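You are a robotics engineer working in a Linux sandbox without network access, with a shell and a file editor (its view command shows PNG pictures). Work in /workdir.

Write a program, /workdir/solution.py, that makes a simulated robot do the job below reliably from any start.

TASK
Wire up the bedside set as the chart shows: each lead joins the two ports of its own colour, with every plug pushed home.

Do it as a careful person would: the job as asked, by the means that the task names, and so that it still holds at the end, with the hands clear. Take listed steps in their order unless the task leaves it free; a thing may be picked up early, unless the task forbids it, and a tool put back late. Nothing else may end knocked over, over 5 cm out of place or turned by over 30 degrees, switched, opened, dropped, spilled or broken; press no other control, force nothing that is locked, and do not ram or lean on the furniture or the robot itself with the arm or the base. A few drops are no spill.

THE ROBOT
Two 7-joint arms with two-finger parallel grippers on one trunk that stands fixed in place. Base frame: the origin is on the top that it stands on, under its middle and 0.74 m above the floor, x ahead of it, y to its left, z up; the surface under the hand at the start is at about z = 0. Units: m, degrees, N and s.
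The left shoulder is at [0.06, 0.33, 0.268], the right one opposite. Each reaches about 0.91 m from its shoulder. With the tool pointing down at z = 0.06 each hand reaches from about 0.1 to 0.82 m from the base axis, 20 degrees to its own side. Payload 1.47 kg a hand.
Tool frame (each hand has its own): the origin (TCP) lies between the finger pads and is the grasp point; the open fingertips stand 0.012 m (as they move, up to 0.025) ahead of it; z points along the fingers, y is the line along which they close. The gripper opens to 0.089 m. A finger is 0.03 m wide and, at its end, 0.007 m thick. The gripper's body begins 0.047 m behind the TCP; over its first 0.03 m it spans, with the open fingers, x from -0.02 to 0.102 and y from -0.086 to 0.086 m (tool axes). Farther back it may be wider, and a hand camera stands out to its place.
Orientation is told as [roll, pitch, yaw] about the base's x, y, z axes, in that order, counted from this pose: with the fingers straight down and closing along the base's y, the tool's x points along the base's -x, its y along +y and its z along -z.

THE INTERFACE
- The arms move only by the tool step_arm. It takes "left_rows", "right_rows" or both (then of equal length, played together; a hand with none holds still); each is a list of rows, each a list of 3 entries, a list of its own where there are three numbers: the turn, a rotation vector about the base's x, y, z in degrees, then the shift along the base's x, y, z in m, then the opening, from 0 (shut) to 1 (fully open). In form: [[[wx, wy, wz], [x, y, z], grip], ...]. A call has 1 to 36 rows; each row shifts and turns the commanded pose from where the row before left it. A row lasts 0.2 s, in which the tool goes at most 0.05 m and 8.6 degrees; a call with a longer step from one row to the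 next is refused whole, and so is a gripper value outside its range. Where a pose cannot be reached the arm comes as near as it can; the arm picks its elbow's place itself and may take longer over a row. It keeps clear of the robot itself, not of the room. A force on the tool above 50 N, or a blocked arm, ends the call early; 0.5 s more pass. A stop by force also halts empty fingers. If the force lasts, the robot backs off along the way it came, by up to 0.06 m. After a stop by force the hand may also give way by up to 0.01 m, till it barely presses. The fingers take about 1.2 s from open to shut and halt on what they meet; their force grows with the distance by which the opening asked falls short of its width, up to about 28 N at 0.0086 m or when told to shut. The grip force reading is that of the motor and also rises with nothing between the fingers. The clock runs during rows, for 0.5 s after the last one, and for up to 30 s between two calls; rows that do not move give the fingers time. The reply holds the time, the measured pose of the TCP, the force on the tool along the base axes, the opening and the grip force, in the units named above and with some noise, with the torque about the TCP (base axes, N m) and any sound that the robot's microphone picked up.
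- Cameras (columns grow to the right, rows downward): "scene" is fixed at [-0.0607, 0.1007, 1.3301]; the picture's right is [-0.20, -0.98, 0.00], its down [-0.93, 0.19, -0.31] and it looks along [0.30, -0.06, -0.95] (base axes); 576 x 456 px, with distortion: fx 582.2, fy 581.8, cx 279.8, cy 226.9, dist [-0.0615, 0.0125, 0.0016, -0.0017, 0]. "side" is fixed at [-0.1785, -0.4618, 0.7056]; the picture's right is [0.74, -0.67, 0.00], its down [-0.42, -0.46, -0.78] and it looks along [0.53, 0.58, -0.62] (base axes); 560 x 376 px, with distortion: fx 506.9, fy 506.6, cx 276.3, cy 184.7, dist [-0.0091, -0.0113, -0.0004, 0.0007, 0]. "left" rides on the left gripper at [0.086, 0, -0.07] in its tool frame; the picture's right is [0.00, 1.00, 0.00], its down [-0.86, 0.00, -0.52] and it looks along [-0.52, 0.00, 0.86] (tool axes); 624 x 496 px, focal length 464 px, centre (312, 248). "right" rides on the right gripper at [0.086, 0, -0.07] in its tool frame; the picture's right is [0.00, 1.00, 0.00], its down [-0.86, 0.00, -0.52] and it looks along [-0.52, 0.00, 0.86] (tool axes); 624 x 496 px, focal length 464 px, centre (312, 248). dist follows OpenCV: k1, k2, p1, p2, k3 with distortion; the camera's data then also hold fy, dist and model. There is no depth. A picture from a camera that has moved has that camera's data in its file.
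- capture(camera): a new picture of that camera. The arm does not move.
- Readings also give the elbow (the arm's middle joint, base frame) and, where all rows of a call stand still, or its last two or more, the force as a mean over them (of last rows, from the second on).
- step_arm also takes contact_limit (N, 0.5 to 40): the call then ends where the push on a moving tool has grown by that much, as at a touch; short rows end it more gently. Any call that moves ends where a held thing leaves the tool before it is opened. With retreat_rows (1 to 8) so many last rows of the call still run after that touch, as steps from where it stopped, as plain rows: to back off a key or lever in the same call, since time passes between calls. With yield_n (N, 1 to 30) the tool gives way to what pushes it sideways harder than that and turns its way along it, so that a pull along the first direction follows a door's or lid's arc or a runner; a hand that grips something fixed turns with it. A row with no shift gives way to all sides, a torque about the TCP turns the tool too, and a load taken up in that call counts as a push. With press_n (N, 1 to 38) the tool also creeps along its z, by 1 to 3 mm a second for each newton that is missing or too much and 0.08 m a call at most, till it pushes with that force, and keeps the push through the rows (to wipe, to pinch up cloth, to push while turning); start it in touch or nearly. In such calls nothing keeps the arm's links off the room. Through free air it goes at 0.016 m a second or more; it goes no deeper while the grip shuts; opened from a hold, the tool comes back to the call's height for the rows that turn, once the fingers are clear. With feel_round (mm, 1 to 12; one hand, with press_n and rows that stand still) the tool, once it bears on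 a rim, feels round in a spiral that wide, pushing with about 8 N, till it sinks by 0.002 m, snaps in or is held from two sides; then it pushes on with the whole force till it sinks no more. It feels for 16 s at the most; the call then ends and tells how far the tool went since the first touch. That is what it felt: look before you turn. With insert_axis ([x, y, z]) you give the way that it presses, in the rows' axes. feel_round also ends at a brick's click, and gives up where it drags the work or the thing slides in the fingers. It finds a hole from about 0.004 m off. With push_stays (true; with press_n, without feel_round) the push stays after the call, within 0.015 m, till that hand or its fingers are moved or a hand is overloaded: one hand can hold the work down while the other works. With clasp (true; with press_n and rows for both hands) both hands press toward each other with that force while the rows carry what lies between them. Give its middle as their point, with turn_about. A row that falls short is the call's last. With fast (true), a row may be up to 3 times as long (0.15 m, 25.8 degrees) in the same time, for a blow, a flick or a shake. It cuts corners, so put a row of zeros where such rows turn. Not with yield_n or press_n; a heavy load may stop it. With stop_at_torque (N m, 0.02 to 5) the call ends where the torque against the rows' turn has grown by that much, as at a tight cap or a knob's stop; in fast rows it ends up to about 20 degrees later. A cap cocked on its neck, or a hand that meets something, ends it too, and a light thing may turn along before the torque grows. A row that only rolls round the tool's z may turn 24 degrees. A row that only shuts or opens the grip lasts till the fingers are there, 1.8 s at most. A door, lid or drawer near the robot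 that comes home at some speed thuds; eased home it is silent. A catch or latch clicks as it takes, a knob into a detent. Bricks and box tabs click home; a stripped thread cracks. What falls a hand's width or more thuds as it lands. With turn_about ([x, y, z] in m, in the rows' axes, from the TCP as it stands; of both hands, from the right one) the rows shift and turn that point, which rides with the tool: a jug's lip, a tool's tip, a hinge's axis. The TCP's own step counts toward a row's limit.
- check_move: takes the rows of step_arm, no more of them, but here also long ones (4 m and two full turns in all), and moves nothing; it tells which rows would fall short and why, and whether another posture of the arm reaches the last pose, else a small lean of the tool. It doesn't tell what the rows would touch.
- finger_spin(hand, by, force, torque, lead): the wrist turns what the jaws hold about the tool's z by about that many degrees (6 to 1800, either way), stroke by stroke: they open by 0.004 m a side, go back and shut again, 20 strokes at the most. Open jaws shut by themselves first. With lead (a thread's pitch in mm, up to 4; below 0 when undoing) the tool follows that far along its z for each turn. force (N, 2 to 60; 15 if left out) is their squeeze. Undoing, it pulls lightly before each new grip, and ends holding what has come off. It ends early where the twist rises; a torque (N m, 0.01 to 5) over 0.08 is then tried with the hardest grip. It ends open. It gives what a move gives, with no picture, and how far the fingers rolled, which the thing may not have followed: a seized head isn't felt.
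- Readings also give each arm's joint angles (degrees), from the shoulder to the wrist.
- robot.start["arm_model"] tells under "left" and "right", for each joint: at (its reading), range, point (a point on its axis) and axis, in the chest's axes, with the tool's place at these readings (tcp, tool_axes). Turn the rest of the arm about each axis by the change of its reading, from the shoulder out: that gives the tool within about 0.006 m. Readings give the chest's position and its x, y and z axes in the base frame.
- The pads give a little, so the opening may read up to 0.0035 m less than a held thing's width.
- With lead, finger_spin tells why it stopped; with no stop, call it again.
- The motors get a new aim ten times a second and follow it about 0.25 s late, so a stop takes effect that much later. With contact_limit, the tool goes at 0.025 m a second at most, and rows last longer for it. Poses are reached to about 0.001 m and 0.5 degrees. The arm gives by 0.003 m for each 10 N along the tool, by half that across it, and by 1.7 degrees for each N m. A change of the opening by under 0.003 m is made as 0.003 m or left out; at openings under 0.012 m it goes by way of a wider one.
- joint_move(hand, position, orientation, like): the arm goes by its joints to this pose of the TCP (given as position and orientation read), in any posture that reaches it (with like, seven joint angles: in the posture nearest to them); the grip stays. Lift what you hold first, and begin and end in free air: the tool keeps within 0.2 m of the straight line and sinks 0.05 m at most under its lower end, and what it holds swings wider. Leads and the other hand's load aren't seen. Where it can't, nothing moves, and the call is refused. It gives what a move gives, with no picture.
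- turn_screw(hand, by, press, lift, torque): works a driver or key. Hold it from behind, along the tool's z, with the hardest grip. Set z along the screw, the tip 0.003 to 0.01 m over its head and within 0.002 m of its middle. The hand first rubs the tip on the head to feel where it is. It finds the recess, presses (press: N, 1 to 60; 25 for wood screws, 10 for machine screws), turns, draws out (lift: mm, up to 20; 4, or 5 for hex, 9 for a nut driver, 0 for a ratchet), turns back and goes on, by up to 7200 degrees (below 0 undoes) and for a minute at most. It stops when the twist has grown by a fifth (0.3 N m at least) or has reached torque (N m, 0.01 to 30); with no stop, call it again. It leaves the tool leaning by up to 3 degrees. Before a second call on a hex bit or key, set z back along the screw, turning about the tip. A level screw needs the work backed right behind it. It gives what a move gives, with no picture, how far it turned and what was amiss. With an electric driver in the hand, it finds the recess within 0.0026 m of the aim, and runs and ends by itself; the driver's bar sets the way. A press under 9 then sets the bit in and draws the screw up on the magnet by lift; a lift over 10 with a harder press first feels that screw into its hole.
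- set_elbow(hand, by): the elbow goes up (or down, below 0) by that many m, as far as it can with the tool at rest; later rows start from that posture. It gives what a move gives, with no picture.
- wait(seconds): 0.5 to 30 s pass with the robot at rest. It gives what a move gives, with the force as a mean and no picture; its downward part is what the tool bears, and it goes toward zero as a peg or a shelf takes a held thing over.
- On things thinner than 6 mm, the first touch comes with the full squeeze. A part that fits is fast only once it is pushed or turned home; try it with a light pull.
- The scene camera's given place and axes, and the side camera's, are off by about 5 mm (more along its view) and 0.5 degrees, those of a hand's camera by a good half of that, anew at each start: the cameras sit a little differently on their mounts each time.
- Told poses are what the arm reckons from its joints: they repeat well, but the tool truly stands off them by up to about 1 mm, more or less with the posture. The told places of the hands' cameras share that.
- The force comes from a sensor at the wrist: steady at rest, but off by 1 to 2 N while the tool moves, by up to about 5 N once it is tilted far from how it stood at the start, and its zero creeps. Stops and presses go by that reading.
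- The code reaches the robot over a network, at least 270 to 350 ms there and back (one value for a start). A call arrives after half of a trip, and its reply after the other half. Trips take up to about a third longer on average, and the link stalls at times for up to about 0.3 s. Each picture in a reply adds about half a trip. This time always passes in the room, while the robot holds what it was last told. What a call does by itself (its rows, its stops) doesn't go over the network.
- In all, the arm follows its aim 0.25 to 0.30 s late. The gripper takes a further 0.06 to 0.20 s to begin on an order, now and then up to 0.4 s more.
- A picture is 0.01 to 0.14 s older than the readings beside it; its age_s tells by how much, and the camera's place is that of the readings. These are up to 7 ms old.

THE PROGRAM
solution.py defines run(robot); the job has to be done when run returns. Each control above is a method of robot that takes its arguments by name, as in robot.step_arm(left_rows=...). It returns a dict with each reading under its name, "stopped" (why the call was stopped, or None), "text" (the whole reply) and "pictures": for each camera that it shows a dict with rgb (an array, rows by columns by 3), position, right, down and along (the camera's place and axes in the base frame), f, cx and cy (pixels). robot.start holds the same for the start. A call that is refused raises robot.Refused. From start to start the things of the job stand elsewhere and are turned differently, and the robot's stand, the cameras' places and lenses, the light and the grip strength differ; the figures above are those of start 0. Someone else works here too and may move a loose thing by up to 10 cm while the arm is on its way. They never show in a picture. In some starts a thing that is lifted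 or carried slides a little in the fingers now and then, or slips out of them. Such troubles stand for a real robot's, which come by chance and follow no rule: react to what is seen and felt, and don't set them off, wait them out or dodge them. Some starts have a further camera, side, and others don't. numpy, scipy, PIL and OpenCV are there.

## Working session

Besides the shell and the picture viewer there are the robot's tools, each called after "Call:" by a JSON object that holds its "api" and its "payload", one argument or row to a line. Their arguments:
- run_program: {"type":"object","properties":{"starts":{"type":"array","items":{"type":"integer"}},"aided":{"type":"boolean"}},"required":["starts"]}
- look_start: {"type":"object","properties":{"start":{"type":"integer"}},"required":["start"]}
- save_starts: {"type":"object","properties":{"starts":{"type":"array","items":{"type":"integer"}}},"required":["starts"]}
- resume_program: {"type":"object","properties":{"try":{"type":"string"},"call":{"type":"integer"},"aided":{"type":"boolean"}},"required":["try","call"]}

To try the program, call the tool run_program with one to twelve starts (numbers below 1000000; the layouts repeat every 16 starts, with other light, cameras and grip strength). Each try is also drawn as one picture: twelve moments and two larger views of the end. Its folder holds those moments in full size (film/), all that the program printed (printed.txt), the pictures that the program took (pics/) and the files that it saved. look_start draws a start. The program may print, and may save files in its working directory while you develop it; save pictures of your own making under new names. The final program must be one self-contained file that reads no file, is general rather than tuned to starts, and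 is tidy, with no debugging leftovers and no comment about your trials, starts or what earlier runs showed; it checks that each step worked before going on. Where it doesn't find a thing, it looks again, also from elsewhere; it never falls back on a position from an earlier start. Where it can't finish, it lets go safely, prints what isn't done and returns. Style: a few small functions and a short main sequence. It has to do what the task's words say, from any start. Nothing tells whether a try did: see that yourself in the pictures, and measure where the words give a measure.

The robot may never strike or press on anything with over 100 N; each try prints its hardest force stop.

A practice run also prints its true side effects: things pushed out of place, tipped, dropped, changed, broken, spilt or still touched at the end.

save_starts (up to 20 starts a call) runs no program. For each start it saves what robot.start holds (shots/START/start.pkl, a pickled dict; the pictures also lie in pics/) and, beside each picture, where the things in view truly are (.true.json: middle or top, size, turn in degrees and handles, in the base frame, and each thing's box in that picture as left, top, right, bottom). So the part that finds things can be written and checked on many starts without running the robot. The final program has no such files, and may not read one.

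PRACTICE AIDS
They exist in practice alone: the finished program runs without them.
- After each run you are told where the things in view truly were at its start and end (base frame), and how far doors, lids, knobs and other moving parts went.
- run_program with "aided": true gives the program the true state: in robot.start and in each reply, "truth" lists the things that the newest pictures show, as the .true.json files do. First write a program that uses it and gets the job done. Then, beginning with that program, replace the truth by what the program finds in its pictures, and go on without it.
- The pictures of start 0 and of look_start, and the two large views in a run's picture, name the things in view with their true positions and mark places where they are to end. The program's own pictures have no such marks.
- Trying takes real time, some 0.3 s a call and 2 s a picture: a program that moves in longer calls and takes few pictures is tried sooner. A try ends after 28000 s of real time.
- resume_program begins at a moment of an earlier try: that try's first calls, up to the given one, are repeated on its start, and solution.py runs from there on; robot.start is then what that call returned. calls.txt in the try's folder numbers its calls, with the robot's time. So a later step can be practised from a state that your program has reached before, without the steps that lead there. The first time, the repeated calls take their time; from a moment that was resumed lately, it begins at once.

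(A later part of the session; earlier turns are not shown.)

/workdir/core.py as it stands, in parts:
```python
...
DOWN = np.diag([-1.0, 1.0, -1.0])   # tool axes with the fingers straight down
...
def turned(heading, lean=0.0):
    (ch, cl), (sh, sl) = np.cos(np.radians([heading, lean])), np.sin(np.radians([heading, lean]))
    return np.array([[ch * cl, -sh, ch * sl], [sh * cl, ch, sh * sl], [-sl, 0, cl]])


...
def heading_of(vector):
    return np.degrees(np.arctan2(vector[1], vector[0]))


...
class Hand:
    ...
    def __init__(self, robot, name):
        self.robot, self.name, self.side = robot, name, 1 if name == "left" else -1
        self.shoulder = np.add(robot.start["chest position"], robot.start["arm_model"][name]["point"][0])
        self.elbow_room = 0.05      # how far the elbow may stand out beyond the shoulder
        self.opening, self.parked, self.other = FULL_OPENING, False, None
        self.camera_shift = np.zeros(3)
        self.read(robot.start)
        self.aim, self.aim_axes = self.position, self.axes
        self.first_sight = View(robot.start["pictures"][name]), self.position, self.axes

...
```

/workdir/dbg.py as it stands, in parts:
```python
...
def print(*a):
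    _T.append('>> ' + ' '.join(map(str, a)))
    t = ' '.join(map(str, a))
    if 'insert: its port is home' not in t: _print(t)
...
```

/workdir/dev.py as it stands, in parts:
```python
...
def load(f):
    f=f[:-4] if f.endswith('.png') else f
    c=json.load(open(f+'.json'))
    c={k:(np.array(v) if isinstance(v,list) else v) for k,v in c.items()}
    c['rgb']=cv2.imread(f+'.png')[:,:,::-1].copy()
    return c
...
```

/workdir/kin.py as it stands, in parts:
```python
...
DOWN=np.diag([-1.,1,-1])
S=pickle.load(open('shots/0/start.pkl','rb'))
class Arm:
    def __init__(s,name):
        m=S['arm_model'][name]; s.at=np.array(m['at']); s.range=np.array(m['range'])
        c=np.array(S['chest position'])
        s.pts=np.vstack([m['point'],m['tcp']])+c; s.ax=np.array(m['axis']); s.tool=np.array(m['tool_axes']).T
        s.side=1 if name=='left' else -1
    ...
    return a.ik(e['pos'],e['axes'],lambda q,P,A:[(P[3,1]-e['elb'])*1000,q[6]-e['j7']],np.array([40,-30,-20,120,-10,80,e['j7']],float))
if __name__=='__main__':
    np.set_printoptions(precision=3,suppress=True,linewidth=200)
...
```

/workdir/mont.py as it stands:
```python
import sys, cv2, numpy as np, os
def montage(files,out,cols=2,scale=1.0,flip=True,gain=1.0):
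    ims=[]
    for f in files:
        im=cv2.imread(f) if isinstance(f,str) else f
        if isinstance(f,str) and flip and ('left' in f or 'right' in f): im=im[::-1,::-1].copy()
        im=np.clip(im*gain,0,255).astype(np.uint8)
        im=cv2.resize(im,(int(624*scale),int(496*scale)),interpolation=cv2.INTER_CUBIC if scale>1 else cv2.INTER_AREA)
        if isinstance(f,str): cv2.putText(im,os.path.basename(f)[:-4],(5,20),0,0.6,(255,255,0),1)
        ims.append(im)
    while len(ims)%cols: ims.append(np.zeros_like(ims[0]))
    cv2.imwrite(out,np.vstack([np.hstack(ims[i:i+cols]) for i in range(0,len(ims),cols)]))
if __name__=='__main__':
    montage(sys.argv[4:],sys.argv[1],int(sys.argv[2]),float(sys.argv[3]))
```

Call:
{"api": "resume_program", "payload": {
  "try": "012_start47",
  "call": 40
}}

```text
start 47: the program ran to its end; ended at 86 s after 3 calls; force stops 0; side effects: red lead a is still touched; picture: runs/013_start47/film.png
truly, at the start (base frame, m): blue lead middle [0.188, 0.158, 0.002]; blue plug middle [0.341, 0.278, 0.007], turned -121.0 degrees; blue plug middle [0.247, -0.028, 0.007], turned -107.0 degrees; yellow lead middle [0.286, 0.135, 0.003]; yellow plug middle [0.369, 0.183, 0.007], turned -108.0 degrees; yellow plug middle [0.347, 0.061, 0.007], turned -92.0 degrees; green lead middle [0.296, -0.197, 0.004]; green plug middle [0.352, -0.139, 0.006], turned -93.0 degrees; green plug middle [0.38, -0.21, 0.006], turned -52.0 degrees; red lead middle [0.305, -0.267, 0.002]; red plug middle [0.404, -0.142, 0.006], turned -82.0 degrees; red plug middle [0.417, -0.378, 0.006], turned -74.0 degrees; cordless handset middle [0.503, 0.362, 0.078], turned -90.0 degrees; wiring chart middle [0.671, 0.023, 0.15], turned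 -91.0 degrees
truly, at the end (base frame, m): blue lead middle [0.188, 0.158, 0.002]; blue plug middle [0.341, 0.278, 0.007], turned -121.0 degrees; blue plug middle [0.247, -0.028, 0.007], turned -107.0 degrees; yellow lead middle [0.286, 0.135, 0.003]; yellow plug middle [0.369, 0.183, 0.007], turned -108.0 degrees; yellow plug middle [0.347, 0.061, 0.007], turned -92.0 degrees; green lead middle [0.292, -0.198, 0.004]; green plug middle [0.341, -0.137, 0.006], turned -94.0 degrees; green plug middle [0.38, -0.21, 0.006], turned -52.0 degrees; red lead middle [0.32, -0.211, 0.007]; red plug middle [0.41, -0.061, 0.033], turned -91.0 degrees; red plug middle [0.415, -0.373, 0.006], turned -101.0 degrees; wiring chart middle [0.671, 0.023, 0.15], turned -91.0 degrees; cordless handset middle [0.503, 0.362, 0.078], turned -90.0 degrees
start [0.401, -0.0617, 0.0554] [1.6, -5.7, 2.0] [-0.2, -1.3, 0.5] [0.0, 0.06, -0.02] 0.0116 ['the right tool went since the first touch: [0.0056, -0.0014, -0.0005]', 'stopped in row 10 (right hand): it sank and bears again, or is held from two sides; the commanded pose is now the measur']
press20 [0.4014, -0.0618, 0.0552] [1.3, -4.8, 2.6] [-20.4, -2.7, 9.6] [0.01, 0.2, -0.06] 0.0116 []
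press28 [0.4035, -0.0615, 0.0536] [1.1, -4.0, 2.8] [-29.0, -3.8, 10.1] [-0.02, 0.41, -0.05] 0.0116 []
press36 [0.4106, -0.0612, 0.0503] [0.8, -3.4, 3.0] [-36.0, -2.6, 8.4] [0.01, 0.55, -0.15] 0.0112 []
```

```bash
cd /workdir && cat > solution.py <<'E'
import numpy as np
def show(tag,r,h='right'):
    print(tag,r[h+'_position'],r[h+'_orientation'],r[h+'_ft_force'],r[h+'_wrist_torque'],r[h+'_grip_width'],[x[:120] for x in r['text'].split('\n') if not x.startswith(('left','right','chest','t:','hardest','stops so'))])
def run(robot):
    Z=[[[0,0,0],[0,0,0],0]]
    for n in (20,28,34):
        try: r=robot.step_arm(right_rows=Z*15,press_n=n,insert_axis=[1,0,0],yield_n=1); show(f'press{n}',r)
        except robot.Refused as e: print(e); break
        if 'snap' in r['text']: break
E
```

```text
(no output)
```

Call:
{"api": "resume_program", "payload": {
  "try": "012_start47",
  "call": 40
}}

```text
start 47: the program ran to its end; ended at 81 s after 1 calls; force stops 0; side effects: red lead a is still touched; picture: runs/014_start47/film.png
truly, at the start (base frame, m): blue lead middle [0.188, 0.158, 0.002]; blue plug middle [0.341, 0.278, 0.007], turned -121.0 degrees; blue plug middle [0.247, -0.028, 0.007], turned -107.0 degrees; yellow lead middle [0.286, 0.135, 0.003]; yellow plug middle [0.369, 0.183, 0.007], turned -108.0 degrees; yellow plug middle [0.347, 0.061, 0.007], turned -92.0 degrees; green lead middle [0.296, -0.197, 0.004]; green plug middle [0.352, -0.139, 0.006], turned -93.0 degrees; green plug middle [0.38, -0.21, 0.006], turned -52.0 degrees; red lead middle [0.305, -0.267, 0.002]; red plug middle [0.404, -0.142, 0.006], turned -82.0 degrees; red plug middle [0.417, -0.378, 0.006], turned -74.0 degrees; cordless handset middle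 [0.503, 0.362, 0.078], turned -90.0 degrees; wiring chart middle [0.671, 0.023, 0.15], turned -91.0 degrees
truly, at the end (base frame, m): blue lead middle [0.188, 0.158, 0.002]; blue plug middle [0.341, 0.278, 0.007], turned -121.0 degrees; blue plug middle [0.247, -0.028, 0.007], turned -107.0 degrees; yellow lead middle [0.286, 0.135, 0.003]; yellow plug middle [0.369, 0.183, 0.007], turned -108.0 degrees; yellow plug middle [0.347, 0.061, 0.007], turned -92.0 degrees; green lead middle [0.292, -0.198, 0.004]; green plug middle [0.341, -0.137, 0.006], turned -94.0 degrees; green plug middle [0.38, -0.21, 0.006], turned -52.0 degrees; red lead middle [0.322, -0.211, 0.008]; red plug middle [0.414, -0.061, 0.035], turned -88.0 degrees; red plug middle [0.415, -0.373, 0.006], turned -101.0 degrees; wiring chart middle [0.671, 0.023, 0.15], turned -91.0 degrees; cordless handset middle [0.503, 0.362, 0.078], turned -90.0 degrees
press20 [0.4065, -0.0622, 0.0574] [1.9, -1.3, 3.0] [-18.9, -1.0, 2.2] [0.02, 0.35, -0.02] 0.0116 ['heard: snap']
```

```bash
cd /workdir && sed -i 's/yield_n=1)/yield_n=1,turn_about=[0.024,0,-0.0205])/' solution.py
```

```text
(no output)
```

Call:
{"api": "resume_program", "payload": {
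  "try": "012_start47",
  "call": 40
}}

```text
start 47: the program ran to its end; ended at 89 s after 3 calls; force stops 0; side effects: bedside hub is still touched; red lead a is still touched; picture: runs/015_start47/film.png
truly, at the start (base frame, m): blue lead middle [0.188, 0.158, 0.002]; blue plug middle [0.341, 0.278, 0.007], turned -121.0 degrees; blue plug middle [0.247, -0.028, 0.007], turned -107.0 degrees; yellow lead middle [0.286, 0.135, 0.003]; yellow plug middle [0.369, 0.183, 0.007], turned -108.0 degrees; yellow plug middle [0.347, 0.061, 0.007], turned -92.0 degrees; green lead middle [0.296, -0.197, 0.004]; green plug middle [0.352, -0.139, 0.006], turned -93.0 degrees; green plug middle [0.38, -0.21, 0.006], turned -52.0 degrees; red lead middle [0.305, -0.267, 0.002]; red plug middle [0.404, -0.142, 0.006], turned -82.0 degrees; red plug middle [0.417, -0.378, 0.006], turned -74.0 degrees; cordless handset middle [0.503, 0.362, 0.078], turned -90.0 degrees; wiring chart middle [0.671, 0.023, 0.15], turned -91.0 degrees
truly, at the end (base frame, m): blue lead middle [0.188, 0.158, 0.002]; blue plug middle [0.341, 0.278, 0.007], turned -121.0 degrees; blue plug middle [0.247, -0.028, 0.007], turned -107.0 degrees; yellow lead middle [0.286, 0.135, 0.003]; yellow plug middle [0.369, 0.183, 0.007], turned -108.0 degrees; yellow plug middle [0.347, 0.061, 0.007], turned -92.0 degrees; green lead middle [0.292, -0.198, 0.004]; green plug middle [0.341, -0.137, 0.006], turned -94.0 degrees; green plug middle [0.38, -0.21, 0.006], turned -52.0 degrees; red lead middle [0.321, -0.211, 0.006]; red plug middle [0.411, -0.061, 0.032], turned -91.0 degrees; red plug middle [0.415, -0.373, 0.006], turned -101.0 degrees; wiring chart middle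 [0.671, 0.023, 0.15], turned -91.0 degrees; cordless handset middle [0.503, 0.362, 0.078], turned -90.0 degrees
press20 [0.4014, -0.0621, 0.0556] [1.2, -4.7, 2.9] [-20.9, -0.4, 1.2] [0.06, 0.41, 0.01] 0.0116 []
press28 [0.4042, -0.0619, 0.0546] [0.9, -9.1, 3.2] [-26.4, 0.6, -0.7] [0.01, 0.56, 0.03] 0.0116 []
press34 [0.4068, -0.0613, 0.053] [0.4, -13.9, 2.5] [-32.5, 1.4, -1.3] [0.04, 1.07, -0.07] 0.0116 []
```

```bash
cd /workdir && cat > solution.py <<'E'
import numpy as np
def show(tag,r,h):
    print(tag,r[h+'_position'],r[h+'_ft_force'],r[h+'_grip_width'],[x[:60] for x in r['text'].split('\n') if not x.startswith(('left','right','chest','t:','hardest','stops so'))])
def run(robot):
    h=min(('left','right'),key=lambda h:robot.start[h+'_position'][2]); show('s',robot.start,h)
    x=robot.start[h+'_position'][0]
    for n in range(14):
        r=robot.step_arm(**{h+'_rows':[[[0,0,0],[-0.0005,0,0],0]]*2+[[[0,0,0],[0,0,0],0]]*2}); show(n,r,h)
        if 'pop' in r['text']: break
E
```

```text
(no output)
```

Call:
{"api": "resume_program", "payload": {
  "try": "012_start47",
  "call": 40
}}

```text
start 47: the program ran to its end; ended at 101 s after 14 calls; force stops 0; side effects: red lead a is still touched; picture: runs/016_start47/film.png
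truly, at the start (base frame, m): blue lead middle [0.188, 0.158, 0.002]; blue plug middle [0.341, 0.278, 0.007], turned -121.0 degrees; blue plug middle [0.247, -0.028, 0.007], turned -107.0 degrees; yellow lead middle [0.286, 0.135, 0.003]; yellow plug middle [0.369, 0.183, 0.007], turned -108.0 degrees; yellow plug middle [0.347, 0.061, 0.007], turned -92.0 degrees; green lead middle [0.296, -0.197, 0.004]; green plug middle [0.352, -0.139, 0.006], turned -93.0 degrees; green plug middle [0.38, -0.21, 0.006], turned -52.0 degrees; red lead middle [0.305, -0.267, 0.002]; red plug middle [0.404, -0.142, 0.006], turned -82.0 degrees; red plug middle [0.417, -0.378, 0.006], turned -74.0 degrees; cordless handset middle [0.503, 0.362, 0.078], turned -90.0 degrees; wiring chart middle [0.671, 0.023, 0.15], turned -91.0 degrees
truly, at the end (base frame, m): blue lead middle [0.188, 0.158, 0.002]; blue plug middle [0.341, 0.278, 0.007], turned -121.0 degrees; blue plug middle [0.247, -0.028, 0.007], turned -107.0 degrees; yellow lead middle [0.286, 0.135, 0.003]; yellow plug middle [0.369, 0.183, 0.007], turned -108.0 degrees; yellow plug middle [0.347, 0.061, 0.007], turned -92.0 degrees; green lead middle [0.291, -0.198, 0.004]; green plug middle [0.341, -0.137, 0.006], turned -94.0 degrees; green plug middle [0.38, -0.21, 0.006], turned -52.0 degrees; red lead middle [0.315, -0.211, 0.007]; red plug middle [0.396, -0.06, 0.034], turned -90.0 degrees; red plug middle [0.415, -0.373, 0.006], turned -101.0 degrees; wiring chart middle [0.671, 0.023, 0.15], turned -91.0 degrees; cordless handset middle [0.503, 0.362, 0.078], turned -90.0 degrees
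s [0.401, -0.0617, 0.0554] [-0.2, -1.3, 0.5] 0.0116 ['the right tool went since the first touch: [0.0056, -0.0014,', 'stopped in row 10 (right hand): it sank and bears again, or ']
0 [0.401, -0.0618, 0.0553] [3.2, 0.1, -0.9] 0.0116 []
1 [0.4009, -0.0618, 0.0553] [3.0, 0.2, -0.9] 0.0116 []
2 [0.4009, -0.0618, 0.0553] [6.1, 0.7, -2.4] 0.0116 []
3 [0.3998, -0.0616, 0.0553] [5.3, -0.5, -1.8] 0.0116 []
4 [0.3956, -0.0617, 0.0549] [-0.9, 0.1, 0.3] 0.0116 []
5 [0.395, -0.0612, 0.0549] [0.0, -0.4, 0.4] 0.0116 []
6 [0.3934, -0.0615, 0.0557] [-0.1, -0.2, 0.4] 0.0116 []
7 [0.3929, -0.0622, 0.0556] [-0.3, -0.4, 0.3] 0.0116 []
8 [0.3921, -0.0616, 0.0554] [-0.2, -0.3, 0.3] 0.0116 []
9 [0.3908, -0.0617, 0.0555] [-0.1, -0.5, 0.3] 0.0116 []
10 [0.3892, -0.0617, 0.0552] [0.1, -0.4, 0.1] 0.0116 []
11 [0.3892, -0.0618, 0.0552] [0.0, -0.2, 0.3] 0.0116 []
12 [0.3877, -0.062, 0.0551] [0.1, -0.3, 0.5] 0.0116 []
13 [0.3869, -0.0613, 0.0551] [0.1, -0.2, 0.4] 0.0116 []
```

Call:
{"api": "resume_program", "payload": {
  "try": "012_start47",
  "call": 187
}}

```text
start 47: the program ran to its end; ended at 441 s after 11 calls; force stops 0; side effects: green lead b is still touched; picture: runs/017_start47/film.png
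truly, at the start (base frame, m): blue lead middle [0.188, 0.158, 0.002]; blue plug middle [0.341, 0.278, 0.007], turned -121.0 degrees; blue plug middle [0.247, -0.028, 0.007], turned -107.0 degrees; yellow lead middle [0.286, 0.135, 0.003]; yellow plug middle [0.369, 0.183, 0.007], turned -108.0 degrees; yellow plug middle [0.347, 0.061, 0.007], turned -92.0 degrees; green lead middle [0.296, -0.197, 0.004]; green plug middle [0.352, -0.139, 0.006], turned -93.0 degrees; green plug middle [0.38, -0.21, 0.006], turned -52.0 degrees; red lead middle [0.305, -0.267, 0.002]; red plug middle [0.404, -0.142, 0.006], turned -82.0 degrees; red plug middle [0.417, -0.378, 0.006], turned -74.0 degrees; cordless handset middle [0.503, 0.362, 0.078], turned -90.0 degrees; wiring chart middle [0.671, 0.023, 0.15], turned -91.0 degrees
truly, at the end (base frame, m): blue lead middle [0.188, 0.158, 0.002]; blue plug middle [0.341, 0.278, 0.007], turned -121.0 degrees; blue plug middle [0.247, -0.028, 0.007], turned -107.0 degrees; yellow lead middle [0.286, 0.135, 0.003]; yellow plug middle [0.369, 0.183, 0.007], turned -108.0 degrees; yellow plug middle [0.347, 0.061, 0.007], turned -92.0 degrees; green lead middle [0.3, -0.184, 0.014]; green plug middle [0.336, -0.111, 0.006], turned -84.0 degrees; green plug middle [0.405, -0.225, 0.036], turned -90.0 degrees; red lead middle [0.307, -0.168, 0.016]; red plug middle [0.414, -0.06, 0.035], turned -89.0 degrees; red plug middle [0.414, -0.28, 0.036], turned -90.0 degrees; wiring chart middle [0.671, 0.023, 0.15], turned -91.0 degrees
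s [0.4065, -0.2249, 0.0571] [-1.1, 0.1, 0.3] 0.0116 ['the right tool went since the first touch: [0.014, -0.0001, ', 'heard: snap', 'stopped in row 10 (right hand): it sank and bears again, or ']
0 [0.4064, -0.2249, 0.057] [2.9, 0.3, -1.7] 0.0116 []
1 [0.4064, -0.2249, 0.057] [2.9, 0.3, -1.8] 0.0116 []
2 [0.4063, -0.2249, 0.0569] [5.9, 0.3, -3.5] 0.0116 []
3 [0.4063, -0.2248, 0.0569] [7.5, -0.6, -4.1] 0.0116 []
4 [0.406, -0.2249, 0.0569] [8.7, 0.6, -5.2] 0.0116 []
5 [0.4047, -0.225, 0.0568] [8.8, -0.4, -4.9] 0.0116 []
6 [0.4038, -0.2249, 0.0569] [8.7, -0.6, -4.8] 0.0116 []
7 [0.4027, -0.2249, 0.0569] [8.9, -0.8, -4.8] 0.0116 []
8 [0.3987, -0.225, 0.0571] [3.0, -0.4, -1.1] 0.0116 []
9 [0.3976, -0.225, 0.057] [2.9, -0.5, -1.0] 0.0116 []
10 [0.3954, -0.2247, 0.057] [-0.7, -0.9, 0.8] 0.0116 ['heard: pop']
```

Call:
{"api": "resume_program", "payload": {
  "try": "012_start47",
  "call": 214
}}

```text
start 47: the program ran to its end; ended at 485 s after 11 calls; force stops 0; side effects: yellow lead a is still touched; picture: runs/018_start47/film.png
truly, at the start (base frame, m): blue lead middle [0.188, 0.158, 0.002]; blue plug middle [0.341, 0.278, 0.007], turned -121.0 degrees; blue plug middle [0.247, -0.028, 0.007], turned -107.0 degrees; yellow lead middle [0.286, 0.135, 0.003]; yellow plug middle [0.369, 0.183, 0.007], turned -108.0 degrees; yellow plug middle [0.347, 0.061, 0.007], turned -92.0 degrees; green lead middle [0.296, -0.197, 0.004]; green plug middle [0.352, -0.139, 0.006], turned -93.0 degrees; green plug middle [0.38, -0.21, 0.006], turned -52.0 degrees; red lead middle [0.305, -0.267, 0.002]; red plug middle [0.404, -0.142, 0.006], turned -82.0 degrees; red plug middle [0.417, -0.378, 0.006], turned -74.0 degrees; cordless handset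 middle [0.503, 0.362, 0.078], turned -90.0 degrees; wiring chart middle [0.671, 0.023, 0.15], turned -91.0 degrees
truly, at the end (base frame, m): blue lead middle [0.188, 0.158, 0.002]; blue plug middle [0.341, 0.278, 0.007], turned -121.0 degrees; blue plug middle [0.247, -0.028, 0.007], turned -107.0 degrees; yellow lead middle [0.304, 0.116, 0.015]; yellow plug middle [0.405, 0.161, 0.036], turned -90.0 degrees; yellow plug middle [0.349, 0.059, 0.007], turned -78.0 degrees; green lead middle [0.307, -0.184, 0.016]; green plug middle [0.335, -0.111, 0.006], turned -85.0 degrees; green plug middle [0.416, -0.225, 0.036], turned -90.0 degrees; red lead middle [0.308, -0.169, 0.016]; red plug middle [0.414, -0.06, 0.035], turned -89.0 degrees; red plug middle [0.414, -0.28, 0.036], turned -90.0 degrees; cordless handset middle [0.503, 0.362, 0.078], turned -90.0 degrees; wiring chart middle [0.671, 0.023, 0.15], turned -91.0 degrees
s [0.4051, 0.1604, 0.0569] [-1.3, -0.5, -1.3] 0.016 ['the left tool went since the first touch: [0.0099, -0.0001, ', 'heard: snap', 'stopped in row 10 (left hand): it sank and bears again, or i']
0 [0.405, 0.1604, 0.0568] [2.8, 0.2, -2.4] 0.016 []
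1 [0.405, 0.1604, 0.0568] [3.0, 0.1, -2.1] 0.016 []
2 [0.405, 0.1604, 0.0568] [6.1, 0.3, -3.8] 0.016 []
3 [0.4049, 0.1605, 0.0568] [7.8, -0.6, -4.9] 0.016 []
4 [0.4048, 0.1604, 0.0568] [9.0, 0.6, -5.1] 0.016 []
5 [0.4032, 0.1603, 0.0569] [9.6, -0.5, -5.4] 0.016 []
6 [0.4021, 0.1604, 0.0568] [9.5, -0.6, -5.3] 0.016 []
7 [0.4015, 0.1602, 0.0567] [9.6, -0.9, -5.2] 0.016 []
8 [0.3976, 0.1601, 0.0569] [3.3, -0.1, -2.3] 0.016 []
9 [0.3966, 0.1602, 0.057] [3.4, 0.0, -2.2] 0.016 []
10 [0.3942, 0.1606, 0.057] [-0.2, -0.3, -0.6] 0.016 ['heard: pop']
```

Call:
{"api": "resume_program", "payload": {
  "try": "012_start47",
  "call": 159
}}

```text
start 47: the program ran to its end; ended at 388 s after 8 calls; force stops 0; side effects: red lead b is still touched; picture: runs/019_start47/film.png
truly, at the start (base frame, m): blue lead middle [0.188, 0.158, 0.002]; blue plug middle [0.341, 0.278, 0.007], turned -121.0 degrees; blue plug middle [0.247, -0.028, 0.007], turned -107.0 degrees; yellow lead middle [0.286, 0.135, 0.003]; yellow plug middle [0.369, 0.183, 0.007], turned -108.0 degrees; yellow plug middle [0.347, 0.061, 0.007], turned -92.0 degrees; green lead middle [0.296, -0.197, 0.004]; green plug middle [0.352, -0.139, 0.006], turned -93.0 degrees; green plug middle [0.38, -0.21, 0.006], turned -52.0 degrees; red lead middle [0.305, -0.267, 0.002]; red plug middle [0.404, -0.142, 0.006], turned -82.0 degrees; red plug middle [0.417, -0.378, 0.006], turned -74.0 degrees; cordless handset middle [0.503, 0.362, 0.078], turned -90.0 degrees; wiring chart middle [0.671, 0.023, 0.15], turned -91.0 degrees
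truly, at the end (base frame, m): blue lead middle [0.188, 0.158, 0.002]; blue plug middle [0.341, 0.278, 0.007], turned -121.0 degrees; blue plug middle [0.247, -0.028, 0.007], turned -107.0 degrees; yellow lead middle [0.286, 0.135, 0.003]; yellow plug middle [0.369, 0.183, 0.007], turned -108.0 degrees; yellow plug middle [0.347, 0.061, 0.007], turned -92.0 degrees; green lead middle [0.282, -0.183, 0.004]; green plug middle [0.336, -0.132, 0.006], turned -103.0 degrees; green plug middle [0.374, -0.209, 0.006], turned -66.0 degrees; red lead middle [0.302, -0.168, 0.016]; red plug middle [0.414, -0.06, 0.035], turned -89.0 degrees; red plug middle [0.406, -0.28, 0.036], turned -89.0 degrees; wiring chart middle [0.671, 0.023, 0.15], turned -91.0 degrees
s [0.4052, -0.2804, 0.0546] [-1.9, -1.9, -0.5] 0.0123 ['the right tool went since the first touch: [0.009, -0.0012, ', 'heard: snap', 'stopped in row 10 (right hand): it sank and bears again, or ']
0 [0.4051, -0.2805, 0.0545] [3.0, -0.1, -2.8] 0.0123 []
1 [0.4051, -0.2805, 0.0545] [3.1, -0.2, -2.7] 0.0123 []
2 [0.405, -0.2805, 0.0545] [6.8, 0.4, -5.0] 0.0123 []
3 [0.405, -0.2805, 0.0545] [8.6, -0.6, -5.9] 0.0123 []
4 [0.4034, -0.2804, 0.0544] [9.0, 1.1, -6.3] 0.0123 []
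5 [0.4031, -0.2806, 0.0545] [8.9, 1.0, -6.3] 0.0123 []
6 [0.4019, -0.2804, 0.0547] [8.8, 1.0, -6.3] 0.0123 []
7 [0.3967, -0.2806, 0.0545] [-1.5, -0.3, 1.0] 0.0123 ['heard: pop']
```

```bash
cd /workdir && cat > solution.py <<'E'
import numpy as np
def show(tag,r,h='right'):
    print(tag,r[h+'_position'],r[h+'_ft_force'],r[h+'_wrist_torque'],r[h+'_grip_width'],[x[:60] for x in r['text'].split('\n') if not x.startswith(('left','right','chest','t:','hardest','stops so'))])
def run(robot):
    show('s',robot.start); robot.capture(camera='right'); robot.capture(camera='scene')
    g=0.015/0.089
    r=robot.step_arm(right_rows=[[[0,0,0],[0,0,0.01],g]]*6,contact_limit=4); show('up',r); robot.capture(camera='right'); robot.capture(camera='scene')
    r=robot.step_arm(right_rows=[[[0,0,0],[0,0,0],0.6]]); show('open',r); robot.capture(camera='right'); robot.capture(camera='scene')
E
```

```text
(no output)
```

Call:
{"api": "resume_program", "payload": {
  "try": "012_start34",
  "call": 252
}}

```text
start 34: the program ran to its end; ended at 453 s after 8 calls; force stops 0; side effects: green lead is still touched; red lead is still touched; picture: runs/020_start34/film.png
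truly, at the start (base frame, m): blue lead middle [0.261, 0.136, 0.002]; blue plug middle [0.374, 0.294, 0.007], turned -104.0 degrees; blue plug middle [0.372, -0.026, 0.007], turned -90.0 degrees; yellow lead middle [0.268, 0.137, 0.003]; yellow plug middle [0.357, 0.172, 0.007], turned -117.0 degrees; yellow plug middle [0.318, 0.055, 0.007], turned -101.0 degrees; green lead middle [0.305, -0.207, 0.003]; green plug middle [0.346, -0.122, 0.006], turned -73.0 degrees; green plug middle [0.397, -0.23, 0.006], turned -57.0 degrees; red lead middle [0.353, -0.277, 0.003]; red plug middle [0.463, -0.163, 0.006], turned -93.0 degrees; red plug middle [0.452, -0.399, 0.006], turned -79.0 degrees; cordless handset middle [0.503, 0.362, 0.078], turned -90.0 degrees; wiring chart middle [0.664, -0.01, 0.15], turned -102.0 degrees
truly, at the end (base frame, m): blue lead middle [0.298, 0.136, 0.014]; blue plug middle [0.415, 0.295, 0.036], turned -90.0 degrees; blue plug middle [0.416, -0.01, 0.036], turned -90.0 degrees; yellow lead middle [0.34, 0.101, 0.026]; yellow plug middle [0.415, 0.16, 0.036], turned -90.0 degrees; yellow plug middle [0.415, 0.04, 0.036], turned -91.0 degrees; green lead middle [0.348, -0.144, 0.053]; green plug middle [0.416, -0.109, 0.037], turned -91.0 degrees; green plug middle [0.416, -0.224, 0.036], turned -93.0 degrees; red lead middle [0.302, -0.182, 0.033]; red plug middle [0.39, -0.132, 0.016], turned -147.0 degrees; red plug middle [0.414, -0.28, 0.035], turned -90.0 degrees; wiring chart middle [0.664, -0.01, 0.15], turned -102.0 degrees
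s [0.3359, -0.109, 0.0288] [1.4, -1.6, 0.5] [-0.01, -0.08, 0.0] 0.0144 []
up [0.3325, -0.1096, 0.0773] [3.2, -1.9, -1.5] [-0.04, -0.13, -0.01] 0.0144 ['stopped in row 6 (right hand): the force on the tool changed']
open [0.3341, -0.1112, 0.0763] [5.7, -3.9, -3.3] [-0.07, -0.15, -0.01] 0.0544 []
```

```bash
cd /workdir && ls runs/020_start34/pics/*.png | tail -8; python3 -c "
import glob
from mont import montage
f=sorted(glob.glob('runs/020_start34/pics/*.png'))[-6:]
montage(f[0::2]+f[1::2],'v/a.png',3,1.0,gain=1.4)"
```

```text
runs/020_start34/pics/296_right.png
runs/020_start34/pics/297_scene.png
runs/020_start34/pics/299_right.png
runs/020_start34/pics/300_scene.png
runs/020_start34/pics/302_right.png
runs/020_start34/pics/303_scene.png
```

View /workdir/v/a.png

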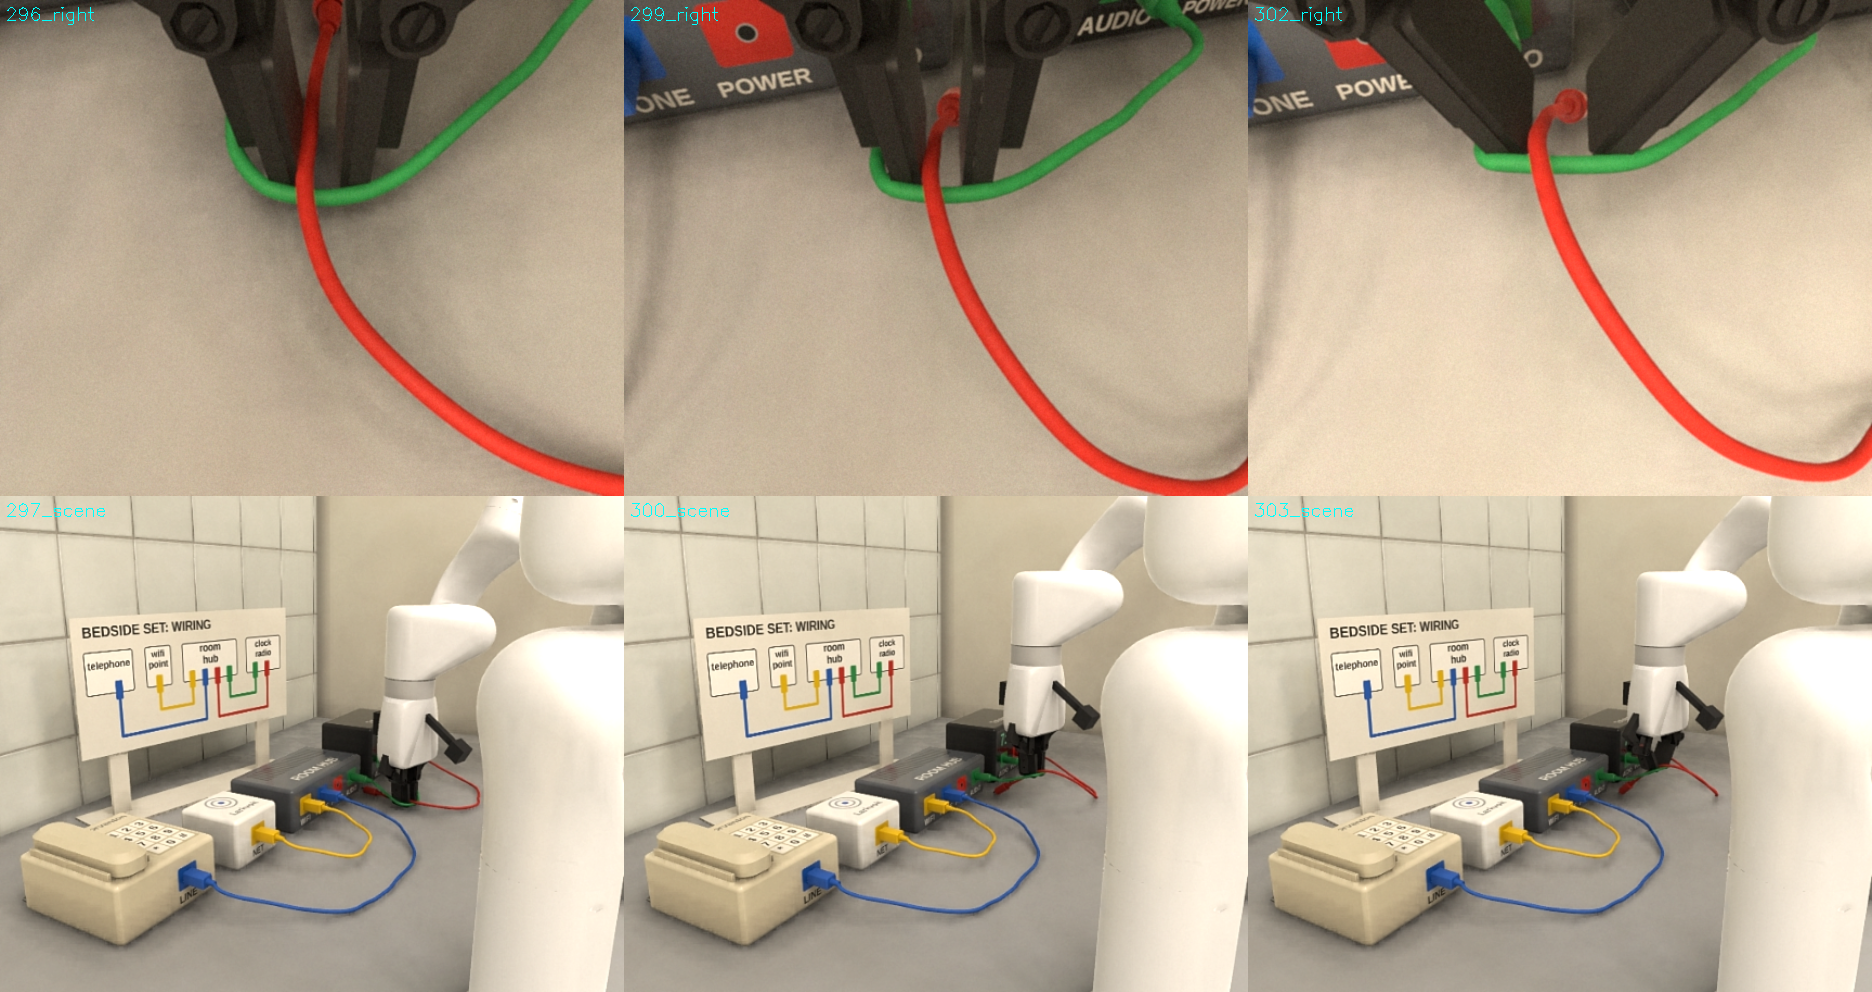

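```bash
cd /workdir && cat > armtest.py <<'E'
import pickle,time
from core import *
class Arm:
    """An arm's kinematics, worked out for many postures (rows of seven joint angles) at once."""

    def __init__(self, start, name):
        model = start["arm_model"][name]
        self.side = 1 if name == "left" else -1
        self.rest, self.limits = np.array(model["at"]), np.array(model["range"])
        self.points = np.vstack([model["point"], model["tcp"]]) + start["chest position"]
        self.joint_axes, self.tool_axes = np.array(model["axis"]), np.array(model["tool_axes"]).T
        self.shoulder = self.points[0]
        self.outer_limit = self.side * self.shoulder[1] + 0.05

    def frames(self, postures):
        turns = Rotation.from_rotvec((self.joint_axes * (postures - self.rest)[..., None]).reshape(-1, 3), degrees=True)
        turn, points, axes = np.eye(3)[None].repeat(len(postures), 0), [np.tile(self.shoulder, (len(postures), 1))], []
        for n, joint_turn in enumerate(turns.as_matrix().reshape(-1, 7, 3, 3).swapaxes(0, 1)):
            turn = turn @ joint_turn
            axes.append(turn @ self.joint_axes[n])
            points.append(points[-1] + turn @ (self.points[n + 1] - self.points[n]))
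        return np.stack(points, axis=1), np.stack(axes, axis=1), turn @ self.tool_axes

    def follow(self, postures, position, axes):
        for _ in range(30):
            points, joint_axes, tool_axes = self.frames(postures)
            turn = Rotation.from_matrix(axes @ tool_axes.swapaxes(1, 2)).as_rotvec()
            error = np.hstack([position - points[:, 7], turn])
            size = np.linalg.norm(error * [25, 25, 25, 4, 4, 4], axis=1, keepdims=True)
            if size.max() < 0.02:
                break
            jacobian = np.concatenate([np.cross(joint_axes, points[:, 7:] - points[:, :7]), joint_axes], axis=2)
            change = np.linalg.pinv(jacobian.swapaxes(1, 2), 0.01) @ (error / np.maximum(size, 1))[..., None]
            postures = postures + np.degrees(change[..., 0])
        return postures[size[:, 0] < 0.02]
    def bearing(self, position):
        return -self.side * heading_of(position - self.shoulder)
    def seeds(self,position,axes):
        b=self.bearing(position); h=heading_of(-axes[:,0])
        return np.array([[b+s,-30,-s,135,0,60,-180+b+self.side*h] for s in range(-72,73,12)],float)
if __name__=='__main__':
  np.set_printoptions(precision=3,suppress=True,linewidth=200)
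  S=pickle.load(open('shots/0/start.pkl','rb')); a=Arm(S,'right')
  for pos,h,l in (([0.332,-0.32,0.18],-21,-18),([0.322,-0.22,0.18],-14,-18),([0.3,-0.02,0.18],0,-18),([0.39,-0.28,0.16],0,-8),([0.39,-0.06,0.16],0,-8),([0.39,0.16,0.16],0,-8),([0.245,-0.238,0.16],30,0)):
    pos=np.array(pos); ax=turned(h,l)@DOWN
    t=time.time(); q=a.follow(a.seeds(pos,ax),pos,ax); t=time.time()-t
    P=a.frames(q)[0]; print(pos,h,l,len(q),round(t,3)); print(' ey',P[:,3,1]); print(' ez',P[:,3,2]); print(' j4',q[:,3].round(0),'\n j7',q[:,6].round(0),'\n j1',q[:,0].round(0), '\n j2',q[:,1].round(0))
E
python3 armtest.py
```

```text
[ 0.332 -0.32   0.18 ] -21 -18 13 0.01
 ey [-0.217 -0.223 -0.237 -0.257 -0.28  -0.305 -0.332 -0.358 -0.384 -0.408 -0.429 -0.444 -0.452]
 ez [0.444 0.448 0.454 0.461 0.468 0.474 0.478 0.479 0.478 0.476 0.472 0.469 0.466]
 j4 [170. 171. 171. 171. 172. 172. 172. 171. 171. 171. 170. 170. 170.] 
 j7 [-174. -173. -170. -166. -161. -156. -150. -145. -140. -135. -131. -129. -127.] 
 j1 [-21. -20. -17. -13.  -9.  -4.   2.   8.  13.  19.  23.  27.  28.] 
 j2 [-62. -61. -60. -59. -57. -56. -55. -55. -55. -56. -56. -57. -58.]
[ 0.322 -0.22   0.18 ] -14 -18 13 0.002
 ey [-0.284 -0.29  -0.303 -0.322 -0.343 -0.366 -0.39  -0.414 -0.436 -0.457 -0.474 -0.487 -0.495]
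 ez [0.462 0.466 0.473 0.481 0.489 0.496 0.501 0.503 0.503 0.502 0.499 0.495 0.493]
 j4 [167. 167. 167. 168. 168. 168. 168. 168. 167. 167. 166. 166. 166.] 
 j7 [-158. -156. -153. -149. -144. -139. -133. -127. -122. -118. -114. -111. -110.] 
 j1 [-4. -2.  0.  5. 10. 15. 22. 28. 35. 41. 46. 50. 52.] 
 j2 [-57. -56. -55. -53. -51. -50. -49. -48. -48. -48. -49. -50. -50.]
[ 0.3  -0.02  0.18] 0 -18 13 0.002
 ey [-0.29  -0.297 -0.307 -0.32  -0.332 -0.343 -0.352 -0.361 -0.369 -0.376 -0.383 -0.389 -0.394]
 ez [0.534 0.538 0.545 0.552 0.557 0.561 0.562 0.563 0.563 0.562 0.56  0.558 0.556]
 j4 [147. 147. 147. 147. 147. 147. 147. 146. 146. 146. 145. 145. 145.] 
 j7 [-135. -133. -128. -123. -118. -114. -110. -107. -103. -100.  -98.  -96.  -94.] 
 j1 [ 2.  4.  9. 16. 25. 36. 46. 57. 67. 77. 85. 92. 97.] 
 j2 [-31. -29. -27. -24. -21. -19. -18. -18. -18. -18. -19. -20. -21.]
[ 0.39 -0.28  0.16] 0 -8 13 0.002
 ey [-0.233 -0.242 -0.257 -0.277 -0.298 -0.32  -0.342 -0.363 -0.385 -0.406 -0.424 -0.439 -0.448]
 ez [0.531 0.535 0.539 0.544 0.548 0.551 0.552 0.551 0.549 0.546 0.541 0.537 0.534]
 j4 [156. 156. 156. 157. 157. 157. 157. 157. 157. 156. 156. 156. 156.] 
 j7 [-193. -191. -188. -184. -180. -175. -170. -165. -161. -156. -152. -149. -148.] 
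 j1 [-30. -28. -23. -17.  -9.  -1.   8.  17.  25.  33.  40.  45.  47.] 
 j2 [-35. -34. -32. -30. -29. -28. -28. -28. -29. -30. -32. -33. -34.]
[ 0.39 -0.06  0.16] 0 -8 13 0.002
 ey [-0.261 -0.273 -0.286 -0.296 -0.305 -0.311 -0.317 -0.323 -0.328 -0.335 -0.342 -0.35  -0.358]
 ez [0.555 0.559 0.562 0.564 0.565 0.565 0.565 0.565 0.565 0.564 0.563 0.562 0.56 ]
 j4 [138. 138. 138. 138. 138. 138. 138. 138. 138. 138. 138. 138. 138.] 
 j7 [-150. -147. -143. -140. -137. -135. -134. -132. -131. -129. -127. -124. -122.] 
 j1 [-25. -19. -10.   1.  13.  25.  37.  50.  61.  73.  84.  93.  99.] 
 j2 [-16. -14. -11.  -9.  -8.  -7.  -7.  -7.  -7.  -8.  -9. -11. -13.]
[0.39 0.16 0.16] 0 -8 13 0.004
 ey [-0.136 -0.097 -0.243 -0.228 -0.215 -0.203 -0.191 -0.179 -0.166 -0.15  -0.13  -0.132 -0.232]
 ez [0.493 0.45  0.482 0.5   0.509 0.514 0.516 0.515 0.511 0.503 0.488 0.49  0.496]
 j4 [98. 96. 96. 97. 98. 98. 98. 99. 99. 98. 98. 98. 97.] 
 j7 [-137. -149.  -96. -102. -107. -112. -116. -121. -126. -132. -139. -138. -100.] 
 j1 [-80. -68.  12.  21.  32.  44.  56.  69.  81.  93. 102. 102. 199.] 
 j2 [-34. -49.  38.  31.  27.  24.  24.  24.  26.  30.  36.  35. -33.]
[ 0.245 -0.238  0.16 ] 30 0 13 0.003
 ey [-0.296 -0.305 -0.322 -0.344 -0.369 -0.397 -0.425 -0.452 -0.478 -0.5   -0.518 -0.531 -0.538]
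 ez [0.447 0.451 0.457 0.464 0.47  0.474 0.475 0.474 0.47  0.464 0.457 0.451 0.447]
 j4 [169. 169. 169. 169. 170. 170. 170. 170. 170. 169. 169. 169. 169.] 
 j7 [-207. -205. -202. -199. -194. -189. -184. -178. -173. -169. -165. -162. -160.] 
 j1 [-2. -0.  3.  8. 13. 20. 26. 33. 39. 45. 50. 53. 55.] 
 j2 [-62. -61. -60. -58. -57. -56. -56. -56. -57. -58. -60. -61. -62.]
```

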